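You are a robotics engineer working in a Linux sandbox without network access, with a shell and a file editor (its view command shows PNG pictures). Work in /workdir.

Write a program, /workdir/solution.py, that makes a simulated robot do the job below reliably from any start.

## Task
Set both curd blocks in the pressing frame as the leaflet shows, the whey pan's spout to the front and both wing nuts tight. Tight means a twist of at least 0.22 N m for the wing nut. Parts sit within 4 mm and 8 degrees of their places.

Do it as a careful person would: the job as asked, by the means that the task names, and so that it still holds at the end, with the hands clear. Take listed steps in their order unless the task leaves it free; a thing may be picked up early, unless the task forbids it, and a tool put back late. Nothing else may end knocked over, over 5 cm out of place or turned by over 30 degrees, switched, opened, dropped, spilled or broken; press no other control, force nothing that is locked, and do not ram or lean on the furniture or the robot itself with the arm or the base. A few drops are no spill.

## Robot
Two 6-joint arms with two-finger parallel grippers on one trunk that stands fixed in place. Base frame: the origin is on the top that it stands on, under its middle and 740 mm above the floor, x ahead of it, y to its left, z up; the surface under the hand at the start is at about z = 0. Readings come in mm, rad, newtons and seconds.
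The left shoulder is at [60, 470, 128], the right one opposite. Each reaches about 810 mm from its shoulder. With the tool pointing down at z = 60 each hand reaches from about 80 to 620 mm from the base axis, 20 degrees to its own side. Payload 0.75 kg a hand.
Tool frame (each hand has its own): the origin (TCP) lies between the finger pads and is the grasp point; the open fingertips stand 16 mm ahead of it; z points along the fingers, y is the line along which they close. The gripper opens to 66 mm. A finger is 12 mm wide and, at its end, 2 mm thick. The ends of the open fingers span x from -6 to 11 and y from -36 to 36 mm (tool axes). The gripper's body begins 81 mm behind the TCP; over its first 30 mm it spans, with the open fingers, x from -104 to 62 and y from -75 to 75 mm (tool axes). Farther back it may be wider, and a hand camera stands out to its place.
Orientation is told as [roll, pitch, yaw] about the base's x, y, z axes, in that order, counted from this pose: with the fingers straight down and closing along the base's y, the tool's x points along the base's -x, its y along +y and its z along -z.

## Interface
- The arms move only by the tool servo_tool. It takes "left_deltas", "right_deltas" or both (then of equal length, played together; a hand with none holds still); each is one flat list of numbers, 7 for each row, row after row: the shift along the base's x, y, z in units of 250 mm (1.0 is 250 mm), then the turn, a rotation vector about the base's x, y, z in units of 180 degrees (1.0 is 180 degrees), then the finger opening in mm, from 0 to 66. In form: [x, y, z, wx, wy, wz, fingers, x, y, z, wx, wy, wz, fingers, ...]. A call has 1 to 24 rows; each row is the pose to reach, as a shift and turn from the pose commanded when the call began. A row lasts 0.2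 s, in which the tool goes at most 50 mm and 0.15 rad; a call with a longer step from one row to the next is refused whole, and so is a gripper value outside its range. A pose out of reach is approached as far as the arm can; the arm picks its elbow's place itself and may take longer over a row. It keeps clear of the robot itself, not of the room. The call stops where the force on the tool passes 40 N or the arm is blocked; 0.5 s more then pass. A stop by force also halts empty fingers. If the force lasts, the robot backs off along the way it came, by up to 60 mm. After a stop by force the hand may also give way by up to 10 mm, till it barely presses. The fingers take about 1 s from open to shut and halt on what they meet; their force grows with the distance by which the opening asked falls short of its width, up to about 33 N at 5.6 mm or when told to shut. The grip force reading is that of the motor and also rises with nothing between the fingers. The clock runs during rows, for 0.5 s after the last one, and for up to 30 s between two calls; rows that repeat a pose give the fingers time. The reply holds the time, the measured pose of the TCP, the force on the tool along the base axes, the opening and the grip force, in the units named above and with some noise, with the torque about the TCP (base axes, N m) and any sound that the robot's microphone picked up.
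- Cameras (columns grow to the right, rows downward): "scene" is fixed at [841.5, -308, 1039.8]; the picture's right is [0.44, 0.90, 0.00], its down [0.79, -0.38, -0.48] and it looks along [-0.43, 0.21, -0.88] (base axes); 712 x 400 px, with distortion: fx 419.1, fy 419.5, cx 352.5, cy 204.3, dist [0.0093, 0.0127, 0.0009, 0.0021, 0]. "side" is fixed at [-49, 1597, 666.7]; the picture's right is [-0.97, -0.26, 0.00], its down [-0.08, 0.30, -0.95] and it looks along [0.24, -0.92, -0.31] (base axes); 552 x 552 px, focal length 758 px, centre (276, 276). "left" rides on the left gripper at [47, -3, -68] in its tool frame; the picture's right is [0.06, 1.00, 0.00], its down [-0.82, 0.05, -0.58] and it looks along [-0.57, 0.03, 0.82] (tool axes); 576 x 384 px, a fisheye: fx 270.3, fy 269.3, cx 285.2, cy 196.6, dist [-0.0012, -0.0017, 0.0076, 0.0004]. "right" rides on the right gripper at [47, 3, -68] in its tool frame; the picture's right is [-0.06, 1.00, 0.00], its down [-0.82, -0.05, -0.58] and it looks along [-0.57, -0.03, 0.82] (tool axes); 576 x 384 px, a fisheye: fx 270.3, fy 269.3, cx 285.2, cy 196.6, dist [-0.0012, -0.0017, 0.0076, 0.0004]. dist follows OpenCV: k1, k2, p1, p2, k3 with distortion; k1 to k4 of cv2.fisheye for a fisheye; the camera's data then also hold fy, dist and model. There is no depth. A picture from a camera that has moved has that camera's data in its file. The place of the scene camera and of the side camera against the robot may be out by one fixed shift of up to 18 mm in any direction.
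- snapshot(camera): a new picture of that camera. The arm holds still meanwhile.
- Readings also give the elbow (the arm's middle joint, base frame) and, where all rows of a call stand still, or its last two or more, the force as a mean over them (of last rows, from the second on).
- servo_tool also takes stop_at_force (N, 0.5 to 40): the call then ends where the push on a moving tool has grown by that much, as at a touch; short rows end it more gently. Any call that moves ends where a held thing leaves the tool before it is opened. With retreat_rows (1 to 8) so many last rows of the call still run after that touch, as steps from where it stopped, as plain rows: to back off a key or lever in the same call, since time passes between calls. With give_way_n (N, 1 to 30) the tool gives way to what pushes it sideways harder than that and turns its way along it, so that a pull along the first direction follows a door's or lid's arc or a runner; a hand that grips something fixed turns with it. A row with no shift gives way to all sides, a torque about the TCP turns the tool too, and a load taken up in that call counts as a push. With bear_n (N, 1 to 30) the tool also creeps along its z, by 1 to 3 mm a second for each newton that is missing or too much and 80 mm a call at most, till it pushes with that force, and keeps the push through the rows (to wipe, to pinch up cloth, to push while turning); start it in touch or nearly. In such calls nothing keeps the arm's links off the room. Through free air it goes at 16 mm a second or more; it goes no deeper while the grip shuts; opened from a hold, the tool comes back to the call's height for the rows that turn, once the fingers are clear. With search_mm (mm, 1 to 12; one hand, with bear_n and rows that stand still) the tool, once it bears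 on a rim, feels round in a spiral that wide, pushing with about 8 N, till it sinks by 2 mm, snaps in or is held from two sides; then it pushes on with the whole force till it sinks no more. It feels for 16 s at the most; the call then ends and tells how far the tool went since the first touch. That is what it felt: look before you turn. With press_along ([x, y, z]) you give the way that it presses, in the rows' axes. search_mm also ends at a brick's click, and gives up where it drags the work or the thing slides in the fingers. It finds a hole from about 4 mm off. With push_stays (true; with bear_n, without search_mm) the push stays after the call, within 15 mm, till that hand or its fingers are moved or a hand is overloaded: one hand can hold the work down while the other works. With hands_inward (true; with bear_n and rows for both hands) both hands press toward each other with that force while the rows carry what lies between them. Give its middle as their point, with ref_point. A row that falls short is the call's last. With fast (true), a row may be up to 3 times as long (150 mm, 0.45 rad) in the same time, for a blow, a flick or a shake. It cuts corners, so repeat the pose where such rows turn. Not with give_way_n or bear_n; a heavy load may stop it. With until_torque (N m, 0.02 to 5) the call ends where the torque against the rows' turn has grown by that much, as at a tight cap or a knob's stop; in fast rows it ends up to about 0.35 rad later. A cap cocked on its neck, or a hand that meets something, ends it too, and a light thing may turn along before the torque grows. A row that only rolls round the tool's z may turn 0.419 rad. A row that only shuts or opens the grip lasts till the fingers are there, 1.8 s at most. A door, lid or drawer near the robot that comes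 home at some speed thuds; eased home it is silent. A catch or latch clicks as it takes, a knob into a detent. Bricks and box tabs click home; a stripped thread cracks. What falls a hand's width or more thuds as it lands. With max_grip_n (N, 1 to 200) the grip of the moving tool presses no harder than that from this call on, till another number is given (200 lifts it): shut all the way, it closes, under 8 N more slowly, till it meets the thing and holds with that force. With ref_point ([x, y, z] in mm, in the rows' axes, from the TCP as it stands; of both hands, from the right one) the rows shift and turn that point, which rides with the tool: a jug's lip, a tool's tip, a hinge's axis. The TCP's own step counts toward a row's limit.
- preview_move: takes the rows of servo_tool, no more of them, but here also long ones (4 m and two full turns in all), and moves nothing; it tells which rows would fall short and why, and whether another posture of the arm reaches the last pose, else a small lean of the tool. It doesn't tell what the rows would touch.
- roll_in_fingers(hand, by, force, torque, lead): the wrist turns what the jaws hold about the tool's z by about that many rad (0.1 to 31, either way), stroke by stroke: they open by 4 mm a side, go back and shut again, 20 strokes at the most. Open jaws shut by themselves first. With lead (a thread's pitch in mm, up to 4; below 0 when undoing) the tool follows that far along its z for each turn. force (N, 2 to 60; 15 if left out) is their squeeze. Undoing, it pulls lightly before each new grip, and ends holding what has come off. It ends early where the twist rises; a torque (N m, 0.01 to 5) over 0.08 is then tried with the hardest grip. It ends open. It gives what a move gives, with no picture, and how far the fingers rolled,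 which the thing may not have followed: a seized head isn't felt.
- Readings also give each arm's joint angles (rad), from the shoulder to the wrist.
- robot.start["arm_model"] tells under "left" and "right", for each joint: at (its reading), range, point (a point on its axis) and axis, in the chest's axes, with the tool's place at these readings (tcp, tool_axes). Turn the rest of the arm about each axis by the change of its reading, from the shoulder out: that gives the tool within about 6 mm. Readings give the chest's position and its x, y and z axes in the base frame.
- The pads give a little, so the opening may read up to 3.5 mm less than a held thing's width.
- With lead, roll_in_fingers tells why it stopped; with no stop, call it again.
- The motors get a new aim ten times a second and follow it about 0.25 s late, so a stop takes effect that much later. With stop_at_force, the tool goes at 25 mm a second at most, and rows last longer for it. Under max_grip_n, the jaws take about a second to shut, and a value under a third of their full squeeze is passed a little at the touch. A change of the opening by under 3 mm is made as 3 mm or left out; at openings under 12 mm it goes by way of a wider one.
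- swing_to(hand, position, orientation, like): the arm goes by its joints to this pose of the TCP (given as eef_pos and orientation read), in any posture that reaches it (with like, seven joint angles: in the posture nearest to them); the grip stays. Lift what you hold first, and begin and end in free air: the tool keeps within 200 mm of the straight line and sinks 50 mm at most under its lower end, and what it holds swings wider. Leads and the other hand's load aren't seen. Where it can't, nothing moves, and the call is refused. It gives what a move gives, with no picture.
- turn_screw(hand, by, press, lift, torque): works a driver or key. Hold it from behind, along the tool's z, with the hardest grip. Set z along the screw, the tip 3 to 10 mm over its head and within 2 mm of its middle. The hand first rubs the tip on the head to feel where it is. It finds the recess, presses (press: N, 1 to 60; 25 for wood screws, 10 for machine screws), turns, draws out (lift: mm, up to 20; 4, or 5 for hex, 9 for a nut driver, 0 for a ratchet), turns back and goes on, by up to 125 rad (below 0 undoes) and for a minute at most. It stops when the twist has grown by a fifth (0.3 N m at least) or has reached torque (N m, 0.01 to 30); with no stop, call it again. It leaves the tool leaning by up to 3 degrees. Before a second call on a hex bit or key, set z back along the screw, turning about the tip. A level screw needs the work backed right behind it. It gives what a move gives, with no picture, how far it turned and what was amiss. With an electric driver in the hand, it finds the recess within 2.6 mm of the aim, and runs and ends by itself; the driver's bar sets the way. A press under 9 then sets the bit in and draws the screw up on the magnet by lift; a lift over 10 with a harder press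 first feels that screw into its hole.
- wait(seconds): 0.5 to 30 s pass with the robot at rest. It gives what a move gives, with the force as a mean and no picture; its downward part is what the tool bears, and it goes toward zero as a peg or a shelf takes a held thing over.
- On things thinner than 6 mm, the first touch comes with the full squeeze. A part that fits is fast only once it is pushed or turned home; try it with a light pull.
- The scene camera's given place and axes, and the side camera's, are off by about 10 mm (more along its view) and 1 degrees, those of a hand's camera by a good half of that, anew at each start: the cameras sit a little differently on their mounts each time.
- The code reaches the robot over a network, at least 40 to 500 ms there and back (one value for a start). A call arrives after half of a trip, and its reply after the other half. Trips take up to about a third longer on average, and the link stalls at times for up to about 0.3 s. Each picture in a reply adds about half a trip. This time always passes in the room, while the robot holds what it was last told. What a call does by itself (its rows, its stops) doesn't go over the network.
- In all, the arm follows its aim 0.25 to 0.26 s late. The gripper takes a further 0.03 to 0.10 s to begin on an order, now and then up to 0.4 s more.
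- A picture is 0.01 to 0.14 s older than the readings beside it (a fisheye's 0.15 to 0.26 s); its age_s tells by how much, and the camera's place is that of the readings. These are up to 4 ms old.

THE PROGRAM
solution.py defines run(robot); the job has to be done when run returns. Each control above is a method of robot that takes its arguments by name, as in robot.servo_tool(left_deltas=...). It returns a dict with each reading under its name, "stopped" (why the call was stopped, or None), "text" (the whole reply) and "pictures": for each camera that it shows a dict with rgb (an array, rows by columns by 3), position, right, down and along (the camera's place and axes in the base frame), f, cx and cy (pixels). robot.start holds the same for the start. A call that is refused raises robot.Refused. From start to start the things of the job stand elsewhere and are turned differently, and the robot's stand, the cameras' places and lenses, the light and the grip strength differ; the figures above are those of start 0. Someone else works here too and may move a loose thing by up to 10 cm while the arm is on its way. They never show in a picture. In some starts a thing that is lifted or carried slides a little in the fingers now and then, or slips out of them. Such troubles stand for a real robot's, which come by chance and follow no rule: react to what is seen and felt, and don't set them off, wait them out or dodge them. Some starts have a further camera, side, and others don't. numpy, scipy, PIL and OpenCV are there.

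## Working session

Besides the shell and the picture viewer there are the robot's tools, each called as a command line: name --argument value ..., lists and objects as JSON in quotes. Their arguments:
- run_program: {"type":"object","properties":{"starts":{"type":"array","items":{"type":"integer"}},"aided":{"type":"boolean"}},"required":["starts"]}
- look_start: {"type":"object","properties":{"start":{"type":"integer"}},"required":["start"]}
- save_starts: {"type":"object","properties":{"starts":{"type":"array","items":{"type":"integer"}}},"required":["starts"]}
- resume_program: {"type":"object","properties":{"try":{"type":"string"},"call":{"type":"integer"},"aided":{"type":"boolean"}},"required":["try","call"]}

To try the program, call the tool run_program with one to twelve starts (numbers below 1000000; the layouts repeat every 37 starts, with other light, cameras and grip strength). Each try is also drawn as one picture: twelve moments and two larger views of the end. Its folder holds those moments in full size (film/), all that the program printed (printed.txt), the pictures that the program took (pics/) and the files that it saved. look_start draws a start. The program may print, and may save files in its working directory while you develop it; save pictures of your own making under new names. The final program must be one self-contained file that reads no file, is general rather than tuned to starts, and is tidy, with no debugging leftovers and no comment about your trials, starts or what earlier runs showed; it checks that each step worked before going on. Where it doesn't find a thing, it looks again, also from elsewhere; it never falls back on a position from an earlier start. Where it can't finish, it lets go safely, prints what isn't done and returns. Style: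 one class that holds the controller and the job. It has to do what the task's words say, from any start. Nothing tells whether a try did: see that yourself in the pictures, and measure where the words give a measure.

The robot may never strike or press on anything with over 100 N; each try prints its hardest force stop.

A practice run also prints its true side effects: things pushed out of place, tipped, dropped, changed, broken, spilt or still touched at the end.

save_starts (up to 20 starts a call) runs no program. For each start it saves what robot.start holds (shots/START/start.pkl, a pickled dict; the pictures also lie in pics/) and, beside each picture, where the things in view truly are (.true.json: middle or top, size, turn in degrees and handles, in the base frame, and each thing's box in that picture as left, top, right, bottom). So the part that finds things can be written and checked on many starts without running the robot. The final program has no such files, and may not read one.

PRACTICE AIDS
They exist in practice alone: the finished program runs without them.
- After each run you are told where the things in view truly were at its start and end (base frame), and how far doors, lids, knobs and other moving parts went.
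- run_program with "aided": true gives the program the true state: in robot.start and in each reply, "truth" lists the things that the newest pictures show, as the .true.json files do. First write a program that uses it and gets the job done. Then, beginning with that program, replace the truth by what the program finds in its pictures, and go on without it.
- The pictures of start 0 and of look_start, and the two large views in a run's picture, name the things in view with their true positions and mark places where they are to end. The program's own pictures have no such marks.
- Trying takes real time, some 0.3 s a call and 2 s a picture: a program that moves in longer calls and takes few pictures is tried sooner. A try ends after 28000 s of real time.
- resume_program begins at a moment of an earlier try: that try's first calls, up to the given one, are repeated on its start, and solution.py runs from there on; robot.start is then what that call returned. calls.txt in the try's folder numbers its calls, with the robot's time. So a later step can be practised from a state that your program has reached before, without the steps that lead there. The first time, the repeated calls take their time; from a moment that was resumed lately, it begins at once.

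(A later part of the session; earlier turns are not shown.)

```bash
cd /workdir; ls; ls src dev runs; wc -l src/*; cat src/1_helpers.py
```

```text
dev
pics
runs
shots
solution.py
src
start0
tmp
dev:
armerr.py
ba.py
base.py
build.py
common.py
ex1.py
ex2.py
ex3.py
ex4.py
ex5.py
ex6.py
fing.py
fit0.py
fr.py
fric.py
geo.py
gmm.py
kin0.py
lab.py
lay.py
rec.py
sheet.py
sol.py
t1.py
t10.py
t11.py
t12.py
t13.py
t14.py
t15.py
t16.py
t17.py
t18.py
t19.py
t2.py
t20.py
t21.py
t3.py
t4.py
t5.py
t6.py
t7.py
t8.py
t9.py
tile.py
viz.py

runs:
002_start1
004_start0
005_start0
006_start0
007_start0
007_start4
008_start5
009_start5
010_start4
011_start1
012_start10
012_start2
012_start3
012_start6
012_start7
012_start8
012_start9
013_start0
014_start0
014_start3

src:
1_helpers.py
2_models.py
3_sight.py
4_motion.py
5_plan.py
6_skills.py
8_job.py
9_run.py
  246 src/1_helpers.py
  296 src/2_models.py
  433 src/3_sight.py
   70 src/4_motion.py
  156 src/5_plan.py
  130 src/6_skills.py
   72 src/8_job.py
    4 src/9_run.py
 1407 total
"""Sets two curd blocks in the cheese pressing frame, as its leaflet shows.

The hand cameras match the outlines of the parts against solid models. One Kalman filter
holds the poses of all parts together with the errors of the arms and of the camera mounts.
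Each part is taken with a grip planned against those models, lined up over its seat by sight,
lowered, let go and checked. Lengths are in mm, angles in rad.
"""
import itertools
from types import SimpleNamespace as Record

import cv2
import numpy as np
from scipy.spatial import ConvexHull
from scipy.spatial.transform import Rotation

# ---------------------------------------------------------------- rigid motions

X_AXIS, Y_AXIS, Z_AXIS = np.eye(3)


def pose(position=(0, 0, 0), rotation=np.eye(3)):
    result = np.eye(4)
    result[:3, :3], result[:3, 3] = rotation, position
    return result


def shift(x=0.0, y=0.0, z=0.0):
    return pose((x, y, z))


def turn(axis, angle=1.0):
    return pose(rotation=cv2.Rodrigues(np.asarray(axis, float) * angle)[0])


def inverse(frame):
    return pose(-frame[:3, 3] @ frame[:3, :3], frame[:3, :3].T)


def carry(frame, points):
    return points @ frame[:3, :3].T + frame[:3, 3]


def nudged(frame, change):
    """The frame shifted by change[:3] and turned about its own origin by change[3:]."""
    return pose(frame[:3, 3] + change[:3], turn(change[3:])[:3, :3] @ frame[:3, :3])


def difference(goal, frame):
    """The change that nudges frame onto goal."""
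    spin = Rotation.from_matrix(goal[:3, :3] @ frame[:3, :3].T).as_rotvec()
    return np.r_[goal[:3, 3] - frame[:3, 3], spin]


def cross_matrix(v):
    return np.array([[0, -v[2], v[1]], [v[2], 0, -v[0]], [-v[1], v[0], 0]])


def unit(v):
    return v / (np.linalg.norm(v, axis=-1, keepdims=True) + 1e-12)


def heading(frame):
    return np.arctan2(frame[1, 0] - frame[0, 1], frame[0, 0] + frame[1, 1])


def lean(frame):
    return np.arccos(np.clip(frame[2, 2], -1, 1))


def wrapped(angle, period=2 * np.pi):
    return (angle + period / 2) % period - period / 2


# ---------------------------------------------------------------- solids

TABLE, WOOD, STEEL, BLUE, WHITE, CREAM, RED, BLACK, BRASS, SHINY, OTHER = range(11)


def bounded(points, **fields):
    middle = (points.min(0) + points.max(0)) / 2
    size = np.linalg.norm(points - middle, axis=1).max()
    return Record(points=points, middle=middle, size=size, **fields)


def hull(points, material):
    """A convex solid, with its faces as planes and its edges with the two faces at each."""
    points = np.array(points, float)
    shell = ConvexHull(points)
    ends, faces = [], []
    for i, neighbours in enumerate(shell.neighbors):
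        for corner, j in enumerate(neighbours):
            if j > i and shell.equations[i, :3] @ shell.equations[j, :3] < 0.9999:
                ends.append(points[np.delete(shell.simplices[i], corner)])
                faces.append(shell.equations[[i, j]])
    return bounded(points, material=material, radius=None, ends=np.array(ends),
                   faces=np.array(faces), planes=np.unique(shell.equations.round(6), axis=0))


def box(xs, ys, zs, material, bevel=0.0):
    corners = np.array(list(itertools.product(xs, ys, zs)), float)
    inward = np.sign(corners.mean(0) - corners) * bevel
    return hull(np.vstack([corners + inward * keep for keep in 1 - np.eye(3)]), material)


def tube(radius, zs, material, bore=0.0, at=(0, 0)):
    """An upright cylinder, hollow if it has a bore."""
    angles = np.arange(12) * np.pi / 6
    rim = at + radius * np.c_[np.cos(angles), np.sin(angles)]
    points = np.vstack([np.c_[rim, np.full(12, z)] for z in zs])
    return bounded(points, material=material, radius=radius, bore=bore, zs=zs,
                   at=np.array(at, float))


def chamfered(radius, zs, material, bevel, at=(0, 0)):
    return [tube(radius, (zs[0] + bevel, zs[1] - bevel), material, at=at),
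            tube(radius - bevel, zs, material, at=at)]


def shape(solids, **fields):
    return bounded(np.vstack([solid.points for solid in solids]), solids=solids, **fields)


def circle_span(radius, start, rays):
    a, b = (rays[:, :2] ** 2).sum(1) + 1e-12, rays[:, :2] @ start
    square = b * b - a * (start @ start - radius ** 2)
    root = np.sqrt(np.maximum(square, 0))
    return np.where(square > 0, (-b - root) / a, 1e9), np.where(square > 0, (root - b) / a, -1e9)


def ray_span(solid, eye, rays):
    """Where each ray enters and leaves the solid; it misses if it leaves first."""
    if solid.radius is None:
        slope = rays @ solid.planes[:, :3].T + 1e-12
        reach = -(solid.planes[:, :3] @ eye + solid.planes[:, 3]) / slope
        return np.where(slope < 0, reach, -1e9).max(1), np.where(slope > 0, reach, 1e9).min(1)
    caps = (np.array(solid.zs)[:, None] - eye[2]) / (rays[:, 2] + 1e-12)
    enter, leave = circle_span(solid.radius, eye[:2] - solid.at, rays)
    enter, leave = np.maximum(enter, caps.min(0)), np.minimum(leave, caps.max(0))
    if solid.bore:
        near, far = circle_span(solid.bore, eye[:2] - solid.at, rays)
        enter = np.where((near <= enter) & (enter <= far), far, enter)
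    return enter, leave


def aimed_at(ball, eye, rays):
    way = ball.middle - eye
    square = way @ way - ball.size ** 2
    return np.nonzero(rays @ way > (np.sqrt(square) if square > 0 else -1e9))[0]


def cast(eye, rays, bodies):
    """For each ray the material that it meets first, and which of the (shape, pose) bodies."""
    depth = eye[2] / np.maximum(-rays[:, 2], 1e-6)
    material, owner = np.full(len(rays), TABLE), np.full(len(rays), -1)
    for number, (form, frame) in enumerate(bodies):
        start, ways = carry(inverse(frame), eye), rays @ frame[:3, :3]
        near = aimed_at(form, start, ways)
        ways = ways[near]
        for solid in form.solids if len(near) else ():
            some = aimed_at(solid, start, ways)
            if len(some):
                enter, leave = ray_span(solid, start, ways[some])
                hit = (0 < enter) & (enter < leave) & (enter < depth[near[some]])
                which = near[some[hit]]
                depth[which], material[which], owner[which] = enter[hit], solid.material, number
    return material, owner


def silhouette(solid, eye, spacing):
    """Points on the solid's outline as seen from eye, with tangents and outward directions."""
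    pieces, lines = [], []
    if solid.radius is None:
        front = solid.faces[..., :3] @ eye + solid.faces[..., 3] > 0
        edge = front[:, 0] != front[:, 1]
        lines = list(zip(solid.ends[edge], solid.faces[edge, :, :3].sum(1)))
    else:
        for radius, sign in ((solid.radius, 1), (solid.bore, -1))[:2 if solid.bore else 1]:
            angles = np.linspace(0, 2 * np.pi, max(8, int(6.3 * radius / spacing)), False)
            out = np.c_[np.cos(angles), np.sin(angles), 0 * angles]
            for z, cap in zip(solid.zs, (-Z_AXIS, Z_AXIS)):
                points = np.r_[solid.at, z] + radius * out
                edge = (sign * ((eye - points) * out).sum(1) > 0) != ((eye - points) @ cap > 0)
                along = out[edge][:, [1, 0, 2]] * (-1, 1, 0)
                pieces.append(np.c_[points[edge], along, sign * out[edge] + cap])
        way = eye[:2] - solid.at
        for side in (-1, 1) if np.hypot(*way) > solid.radius else ():
            angle = np.arctan2(way[1], way[0]) + side * np.arccos(solid.radius / np.hypot(*way))
            out = np.array([np.cos(angle), np.sin(angle), 0])
            lines.append((np.array([(*solid.at, z) for z in solid.zs]) + solid.radius * out, out))
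    for (first, last), out in lines:
        length = np.linalg.norm(last - first)
        count = int(length / spacing + 0.6)
        piece = np.empty((count, 9))
        piece[:, :3] = first + (last - first) * (np.arange(count)[:, None] + 0.5) / max(count, 1)
        piece[:, 3:6], piece[:, 6:] = (last - first) / length, out
        pieces.append(piece)
    return np.vstack(pieces + [np.empty((0, 9))])


def solid_distance(solid, points):
    """How far the points are outside the solid; a little too small beside its corners."""
    if solid.radius is None:
        return (points @ solid.planes[:, :3].T + solid.planes[:, 3]).max(1)
    radial = np.hypot(points[:, 0] - solid.at[0], points[:, 1] - solid.at[1])
    side = np.maximum(radial - solid.radius, solid.bore - radial if solid.bore else -1e9)
    return np.maximum(side, np.maximum(solid.zs[0] - points[:, 2], points[:, 2] - solid.zs[1]))


def obstacles(bodies):
    """The solids of the (shape, pose) bodies, each with the box that holds it."""
    parts = [(solid, frame) for form, frame in bodies for solid in form.solids]
    corners = [carry(frame, solid.points) for solid, frame in parts]
    return Record(parts=[(solid, inverse(frame)) for solid, frame in parts],
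                  low=np.array([points.min(0) for points in corners]) - 2,
                  high=np.array([points.max(0) for points in corners]) + 2)


def clearance(points, around, enough):
    """The least distance of the points from the obstacles around, at most enough."""
    planes = np.ascontiguousarray(points.T)
    gaps = np.maximum(around.low - planes.max(1), planes.min(1) - around.high).max(1)
    for index in np.argsort(gaps):
        if gaps[index] >= enough:
            break
        low, high = around.low[index, :, None], around.high[index, :, None]
        near = np.maximum(low - planes, planes - high).max(0) < enough
        if near.any():
            solid, view = around.parts[index]
            enough = min(enough, solid_distance(solid, carry(view, points[near])).min())
    return enough


def skin(solids, spacing):
    """Points spread over the surfaces of the solids."""
    points = []
    for solid in solids:
        low, high = solid.points.min(0), solid.points.max(0)
        axes = [np.linspace(a, b, int((b - a) / spacing) + 2) for a, b in zip(low, high)]
        grid = np.stack(np.meshgrid(*axes), -1).reshape(-1, 3)
        depth = solid_distance(solid, grid)
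        points += [grid[(depth < 0.01) & (depth > -spacing * 0.7)], solid.points]
        for first, last in solid.ends if solid.radius is None else ():
            points.append(np.linspace(first, last, int(np.linalg.norm(last - first) / spacing) + 2))
    return np.unique(np.vstack(points).round(1), axis=0)
```

```bash
cd /workdir; cat src/2_models.py
```

```text
# ---------------------------------------------------------------- the things on the table

SIDES = (-1, 1)
STUD_Y, SHOULDER_Z, STUD_TOP = 108.0, 137.0, 167.0
RING_Y = 48.0
WING = ((9, 3), (20, 8), (25, 18), (23, 25), (16, 24), (9, 12))

# Each part has its origin under its middle, with y along its length. Its outline repeats after
# a turn by period, which is 0 for round parts.
SHAPES = {
    'frame': shape(
        [box((-60, 60), (-135, 135), (0, 20), WOOD, 2)]
        + [tube(radius, zs, SHINY, at=(0, side * STUD_Y)) for side in SIDES
           for radius, zs in ((8, (20, SHOULDER_Z)), (5, (SHOULDER_Z, STUD_TOP)))]
        + [tube(3, (20, 29), SHINY, at=(a * x, b * y))
           for x, y in ((46, 60), (24, 94)) for a in SIDES for b in SIDES],
        count=1, period=np.pi),
    'leaflet': shape(
        [hull([(x, side * 210, z) for side in SIDES
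               for x, z in ((-96, 2), (-93, 0), (93, 265), (96, 263))], CREAM),
         box((-93, 96), (-210, 210), (0, 3), CREAM),
         hull([(x, side * 130, z) for side in SIDES
               for x, z in ((-90, 0), (85, 245), (85, 0))], OTHER)],
        count=1, period=2 * np.pi),
    'pan': shape(
        [box((-39, 39), (-87, 87), (0, 2), STEEL), box((39, 41), (-89, 89), (0, 18), STEEL),
         box((-75, -39), (-9, 9), (0, 2), STEEL)]
        + [box(xs, (side * y0, side * y1), (0, top), STEEL) for side in SIDES
           for xs, y0, y1, top in (((-39, 39), 87, 89, 18), ((-41, -39), 9, 89, 18),
                                   ((-75, -41), 9, 11, 11))],
        count=1, period=2 * np.pi),
    'bar': shape(
        [box((-18, 18), (-128, 128), (0, 18), WOOD, 1)]
        + [tube(6, (-0.05, 18.05), OTHER, at=(0, side * STUD_Y)) for side in SIDES],
        count=1, period=np.pi),
    'guide': shape(
        [tube(37, (0, 9), BLUE, 31, (0, side * RING_Y)) for side in SIDES]
        + [box((-12, 12), (-16, 16), (0, 9), BLUE), box((-15, 15), (-5.3, 5.3), (9, 30), BLUE)],
        count=1, period=np.pi),
    'mould': shape([tube(29.5, (0, 66), WHITE, 27), tube(27, (0, 3), WHITE)], count=2, period=0),
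    'curd': shape(chamfered(24.5, (0, 46), CREAM, 2), count=2, period=0),
    'follower': shape([tube(25, (0, 12), BLUE)] + chamfered(9.5, (9, 36), BLUE, 1),
                      count=2, period=0),
    'spring': shape([tube(14, (0, 40), RED, 11)], count=2, period=0),
    'pad': shape([tube(17, (8.5, 18), BLACK), tube(10, (0, 8.5), BLACK)], count=2, period=0),
    'nut': shape(
        [tube(10, (0, 12.7), BRASS, 4.7)]
        + [hull([(x, side * y, z) for x in (-2.5, 2.5) for y, z in WING], BRASS) for side in SIDES],
        count=2, period=np.pi),
}
TABLE_TOP = ((-40, -650), (780, 650))

# How each part is handled. A grip is a point of the part, the direction along which the fingers
# close, counted from its y, and its width there. The part meets its seat's rim when it is entry
# above its place, and is let go drop above it; play is how far to the side it may then be.
ACROSS = np.pi / 2
HANDLING = {
    'pan': Record(grips=[((40, 0, 11), side * ACROSS, 2) for side in SIDES],
                  force=200, entry=9, drop=0, play=2),
    'guide': Record(grips=[((0, 0, 19), 0, 10.6), ((0, 0, 19), ACROSS, 30)],
                    force=20, entry=16, drop=0, play=2),
    'mould': Record(grips=[((0, 0, 50), 0, 59)], force=12, entry=9, drop=0, play=1.5),
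    'curd': Record(grips=[((0, 0, 42), 0, 49)], force=4, entry=63, drop=31, play=2.5),
    'follower': Record(grips=[((0, 0, 29), 0, 19)], force=15, entry=17, drop=1.5, play=2),
    'spring': Record(grips=[((0, 0, 28), 0, 28)], force=12, entry=24, drop=2, play=1.5),
    'pad': Record(grips=[((0, 0, 13), 0, 34)], force=12, entry=8.5, drop=1, play=1),
    'bar': Record(grips=[((0, 0, 10), ACROSS, 36)], force=200, entry=30, drop=1, play=1),
    'nut': Record(grips=[((0, 0, 10), ACROSS, 20)], force=20, entry=0, drop=0, play=1),
}
SKINS = {kind: skin(SHAPES[kind].solids, 8) for kind in HANDLING}

# ---------------------------------------------------------------- the robot

SHOULDERS = {'left': (60, 470, 128), 'right': (60, -470, 128)}
JOINT_SIGNS = {'left': (-1, 1, 1, -1, 1, -1), 'right': (1, 1, 1, 1, 1, 1)}
LINKS = ((0, 0, 0), (0, 0, 0), (59.55, 0, 300), (0, 0, 300), (0, 0, 0), (0, 0, 0))
JOINT_AXES = (Z_AXIS, Y_AXIS, Y_AXIS, Z_AXIS, Y_AXIS, Z_AXIS)
WRIST_TO_TOOL = 199.8
JOINT_RANGE = np.array([(-2.6, 2.6), (-1.7, 1.2), (0.42, 3.0), (-1.3, 1.3), (0.35, 2.16),
                        (-3.0, 3.0)])
DOWNWARD = turn(Y_AXIS, np.pi)
FULL_OPENING = 66.0
FIXTURES = shape([tube(40, (0, 80), OTHER, at=(20, 0)), tube(22, (80, 900), OTHER, at=(20, 0))]
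                 + [tube(radius, (0, top), OTHER, at=SHOULDERS[side][:2]) for side in SHOULDERS
                    for radius, top in ((100, 12), (65, 170))])

# The fingers, with y counted outward from the gripping face, and the rest of the hand.
FINGER_SECTIONS = ((16, -1, 9.2, 0, 1.5), (-30, -16.6, 18.2, 4, 20.7), (-50, -25, 26, 5, 30))
FINGERS = {side: shape(
    [hull([(x, side * y, z) for z, x0, x1, y0, y1 in FINGER_SECTIONS
           for x in (x0, x1) for y in (y0, y1)], OTHER),
     box((-26, 28), (side * 1, side * 32), (-76, -44), OTHER, 4)]) for side in SIDES}
FINGER_EDGES = (((-0.8, -0.2, 15.6), (9.2, 0, 16), 1, 8),
                ((-0.8, -0.2, 15.6), (-16.6, 3.96, -30), -1, 24),
                ((9.2, 0.28, 16), (15.5, 14.6, -16.2), 1, 18))
PALM = shape([box(*spans, OTHER) for spans in (
    ((-112, -55), (-27, 27), (-145, -98)), ((-55, -30), (-20, 20), (-142, -120)),
    ((-30, 30), (-20, 20), (-145, -75)), ((-24, 24), (-77, 77), (-103, -74)),
    ((30, 70), (-14, 14), (-102, -70)), ((-36, 36), (-36, 36), (-236, -145)))])
FINGER_SKINS = {side: skin(FINGERS[side].solids, 7) for side in SIDES}
PALM_SKIN = skin(PALM.solids, 14)
LIMB = shape([box((-28, 28), (-32, 32), (-300, 0), OTHER)])
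FOREARM_SKIN = skin(LIMB.solids, 28)
PAD_MIDDLE = np.array([3.5, 0, 10])
LONGEST_REACH = 596.0


def ways_to_hold(kind):
    """Poses of the tool in the part's axes, leaning about the line along which it closes."""
    grips, own = [], obstacles([(SHAPES[kind], np.eye(4))])
    for number, (point, angle, width) in enumerate(HANDLING[kind].grips):
        opening = min(width + 15, FULL_OPENING)
        hand = np.vstack([PALM_SKIN] + [FINGER_SKINS[s] + (0, s * opening / 2, 0) for s in SIDES])
        for tilt in np.radians(np.arange(-48, 49, 8)):
            tool = (shift(*point) @ turn(Z_AXIS, angle) @ turn(Y_AXIS, tilt) @ DOWNWARD
                    @ shift(*-PAD_MIDDLE))
            if clearance(carry(tool, hand), own, 2) > 1.5:
                grips.append(Record(tool=tool, width=width, opening=opening,
                                    cost=0.6 * abs(tilt) + 1.2 * tilt ** 2 + 0.1 * number))
    return sorted(grips, key=lambda grip: grip.cost)


GRIPS = {kind: ways_to_hold(kind) for kind in HANDLING}


def chain(side, joints):
    """The frame of each link, and last that of the tool."""
    frames = [pose(SHOULDERS[side])]
    for link, axis, angle in zip(LINKS, JOINT_AXES, joints):
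        frames.append(frames[-1] @ pose(link) @ turn(axis, angle))
    return frames[1:] + [frames[-1] @ shift(z=WRIST_TO_TOOL)]


def joint_twists(frames):
    """What a turn of each joint does to the tool, as columns (motion at the origin, turn)."""
    axes = np.array([frame[:3, :3] @ axis for frame, axis in zip(frames, JOINT_AXES)])
    return np.c_[np.cross([frame[:3, 3] for frame in frames[:6]], axes), axes].T


def solve_joints(side, tool):
    """The joint angles for a pose of the tool, with the arm stretched if it is out of reach."""
    wrist = tool[:3, 3] - WRIST_TO_TOOL * tool[:3, 2] - SHOULDERS[side]
    upper, fore = np.hypot(LINKS[2][0], LINKS[2][2]), LINKS[3][2]
    kink, waist = np.arctan2(LINKS[2][0], LINKS[2][2]), np.arctan2(wrist[1], wrist[0])
    bend = np.arccos(np.clip((wrist @ wrist - upper ** 2 - fore ** 2) / (2 * upper * fore), -1, 1))
    pitch = (np.arctan2(np.hypot(wrist[0], wrist[1]), wrist[2])
             - np.arctan2(fore * np.sin(bend), upper + fore * np.cos(bend)))
    rest = (turn(Z_AXIS, waist) @ turn(Y_AXIS, pitch + bend)).T @ tool
    return np.array([waist, pitch - kink, bend + kink, np.arctan2(rest[1, 2], rest[0, 2]),
                     lean(rest), np.arctan2(rest[2, 1], -rest[2, 0])])


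def lead_bounds(side, joints):
    """How far each motor's aim must lie from its joint for friction to let it turn either way."""
    wrist = chain(side, joints)[4][:2, 3] - SHOULDERS[side][:2]
    load = max(np.linalg.norm(wrist), 230) / 380
    friction = np.array([3, 15 * load, 5, 2.5, 2.5, 2.5]) * 0.9e-3
    sag = np.array([0, -13 * load, -7, 0, 0, 0]) * 1e-3
    return sag - friction, sag + friction


def nearest_posture(side, tool):
    """Joint angles for a pose of the tool, which leans outward if the arm cannot have it so."""
    for _ in range(6):
        joints = solve_joints(side, tool)
        wrist = tool[:3, 3] - WRIST_TO_TOOL * tool[:3, 2] - SHOULDERS[side]
        angle = max((np.linalg.norm(wrist) - LONGEST_REACH) / WRIST_TO_TOOL, joints[4] - 2.08)
        if angle < 0.001:
            break
        tool = nudged(tool, np.r_[0, 0, 0, unit(np.cross(tool[:3, 2], wrist)) * min(angle, 0.3)])
    return np.clip(joints, JOINT_RANGE[:, 0] + 0.05, JOINT_RANGE[:, 1] - 0.05)


def within_range(joints, margin=0.0):
    return bool(np.all((joints > JOINT_RANGE[:, 0] + margin)
                       & (joints < JOINT_RANGE[:, 1] - margin)))


# ---------------------------------------------------------------- pictures

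# Material and weight, then mean and spread of log brightness, log red/green and log blue/green,
# all counted from the colour of the table.
COLOURS = (
    (TABLE, .65, (-.1, 0, 0), (.2, .026, .03)),
    (TABLE, .25, (.12, .03, .03), (.15, .028, .03)),
    (TABLE, .1, (-.6, -.02, -.03), (.3, .035, .045)),
    (WOOD, .2, (-.6, .33, -.35), (.28, .04, .07)),
    (WOOD, .45, (.14, .29, -.2), (.2, .035, .05)),
    (WOOD, .35, (.3, .23, -.13), (.15, .055, .045)),
    (STEEL, .25, (-.6, .09, .08), (.35, .035, .04)),
    (STEEL, .75, (.08, .1, .115), (.22, .025, .027)),
    (BLUE, .6, (-.38, -.39, .62), (.3, .09, .07)),
    (BLUE, .4, (-.07, -.23, .5), (.22, .09, .08)),
    (WHITE, .2, (-.35, .11, .08), (.3, .028, .035)),
    (WHITE, .8, (.3, .11, .1), (.19, .028, .035)),
    (CREAM, .45, (.2, .14, -.04), (.25, .028, .04)),
    (CREAM, .55, (.56, .11, .11), (.14, .03, .065)),
    (RED, .7, (-.6, .97, .04), (.25, .12, .06)),
    (RED, .3, (-.45, .7, .06), (.2, .17, .06)),
    (BLACK, .4, (-1.1, .11, .12), (.35, .045, .05)),
    (BLACK, .6, (-.4, .12, .14), (.24, .026, .028)),
    (BRASS, .5, (-.97, .28, -.99), (.33, .07, .22)),
    (BRASS, .5, (-.24, .23, -.53), (.3, .065, .2)),
    (SHINY, 1, (-.35, .1, .05), (.55, .07, .1)),
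)
ANY_COLOUR = 3.0
IMAGE_CIRCLE = 281
CELL = 4


def project(lens, points):
    """The fisheye's pixels for points in the camera's axes."""
    radial = np.hypot(points[..., 0], points[..., 1]) + 1e-9
    angle = np.arctan2(radial, points[..., 2])
    square = np.minimum(angle ** 2, 2.0)
    scale = angle * (1 + square * np.polyval(lens['dist'][3::-1], square)) / radial
    return points[..., :2] * scale[..., None] * (lens['f'], lens['fy']) + (lens['cx'], lens['cy'])


def pixel_rays(lens, pixels):
    focal = np.array([lens['f'], lens['fy']])
    plane = (pixels - (lens['cx'], lens['cy'])) / focal
    for _ in range(3):
        angle = np.linalg.norm(plane, axis=-1, keepdims=True) + 1e-9
        rays = np.concatenate([plane * np.sin(angle) / angle, np.cos(angle)], -1)
        plane = plane + (pixels - project(lens, rays)) / focal
    return rays


def camera_frame(picture):
    left, _, right = np.linalg.svd(np.array([picture[k] for k in ('right', 'down', 'along')]).T)
    return pose(picture['position'], left @ right)


def colour_features(rgb):
    logs = np.log(cv2.GaussianBlur(rgb.astype(np.float32), (0, 0), 0.7) + 4)
    return np.dstack([logs.mean(2), logs[..., 0] - logs[..., 1], logs[..., 2] - logs[..., 1]])


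def likelihoods(features):
    """For each material how likely each pixel's colour is."""
    result = np.zeros((OTHER + 1,) + features.shape[:2], np.float32)
    planes = np.ascontiguousarray(np.moveaxis(features, 2, 0), np.float32)
    for material, weight, mean, spread in COLOURS:
        square = sum(np.square((plane - m) / s) for plane, m, s in zip(planes, mean, spread))
        result[material] += float(weight / np.prod(spread)) / np.square(np.square(1 + square / 5))
    result[OTHER] = ANY_COLOUR
    return result


def contrast(shot, first, second, pixels):
    """From 1 where the pixels show the first material to -1 where they show the second."""
    column, row = np.rint(np.moveaxis(pixels, -1, 0)).astype(int)
    height, width = shot.image.shape[:2]
    row, column = np.clip(row, 0, height - 1), np.clip(column, 0, width - 1)
    first, second = shot.likely[first, row, column], shot.likely[second, row, column]
    return (first - second) / (first + second + ANY_COLOUR)


def in_view(shot, pixels):
    """Which pixels lie in the picture and are not covered by the fingers."""
    column, row = (np.moveaxis(pixels, -1, 0) // CELL).astype(int)
    height, width = shot.open.shape
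    return shot.open[np.clip(row, 0, height - 1), np.clip(column, 0, width - 1)]


def sharp_edges(shot, pixels, normals, by_hue):
    """How far along each normal the nearest steep change of colour lies, to a part of a pixel.
    Where by_hue is set, changes between shades of grey do not count."""
    steps = np.arange(-3.5, 3.6, 0.5)
    where = (pixels[:, None] + normals[:, None] * steps[:, None]).astype(np.float32)
    colours = cv2.remap(shot.image, where, None, cv2.INTER_LINEAR, borderMode=cv2.BORDER_REPLICATE)
    change = colours[:, 11] - colours[:, 3]
    change = unit(change - np.outer(change @ shot.grey * by_hue, shot.grey))
    slope = ((colours[:, 2:] - colours[:, :-2]) * change[:, None]).sum(2)
    peak = slope[:, 3:10].argmax(1) + 3
    window = peak[:, None] + np.arange(-3, 4)
    slope = np.take_along_axis(slope, window, 1)
    weight = np.maximum(slope - 0.5 * slope[:, 3:4], 0) + 1e-6
    return (weight * steps[window + 1]).sum(1) / weight.sum(1)


def match_edges(shot, outline, reach):
    """Seeks, along each normal of the outline, the step from its inner to its outer material."""
    steps = np.arange(-reach - 3, reach + 4)
    where = outline.pixels[:, None] + outline.normals[:, None] * steps[:, None]
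    sign = contrast(shot, outline.inner[:, None], outline.outer[:, None], where)
    band = sign[:, :-2] + sign[:, 1:-1] + sign[:, 2:]
    score, steps = (band[:, :-4] - band[:, 4:]) / 6, steps[3:-3]
    best = (score * np.exp(-0.25 * (steps / reach) ** 2)).argmax(1)
    outline.score = score[np.arange(len(best)), best]
    rough = outline.pixels + outline.normals * steps[best, None]
    pair = np.sort([outline.inner, outline.outer], 0)
    by_hue = (pair[0] < STEEL) & (pair[1] == STEEL)
    fine = sharp_edges(shot, rough, outline.normals, by_hue)
    outline.found = rough + outline.normals * fine[:, None]
```

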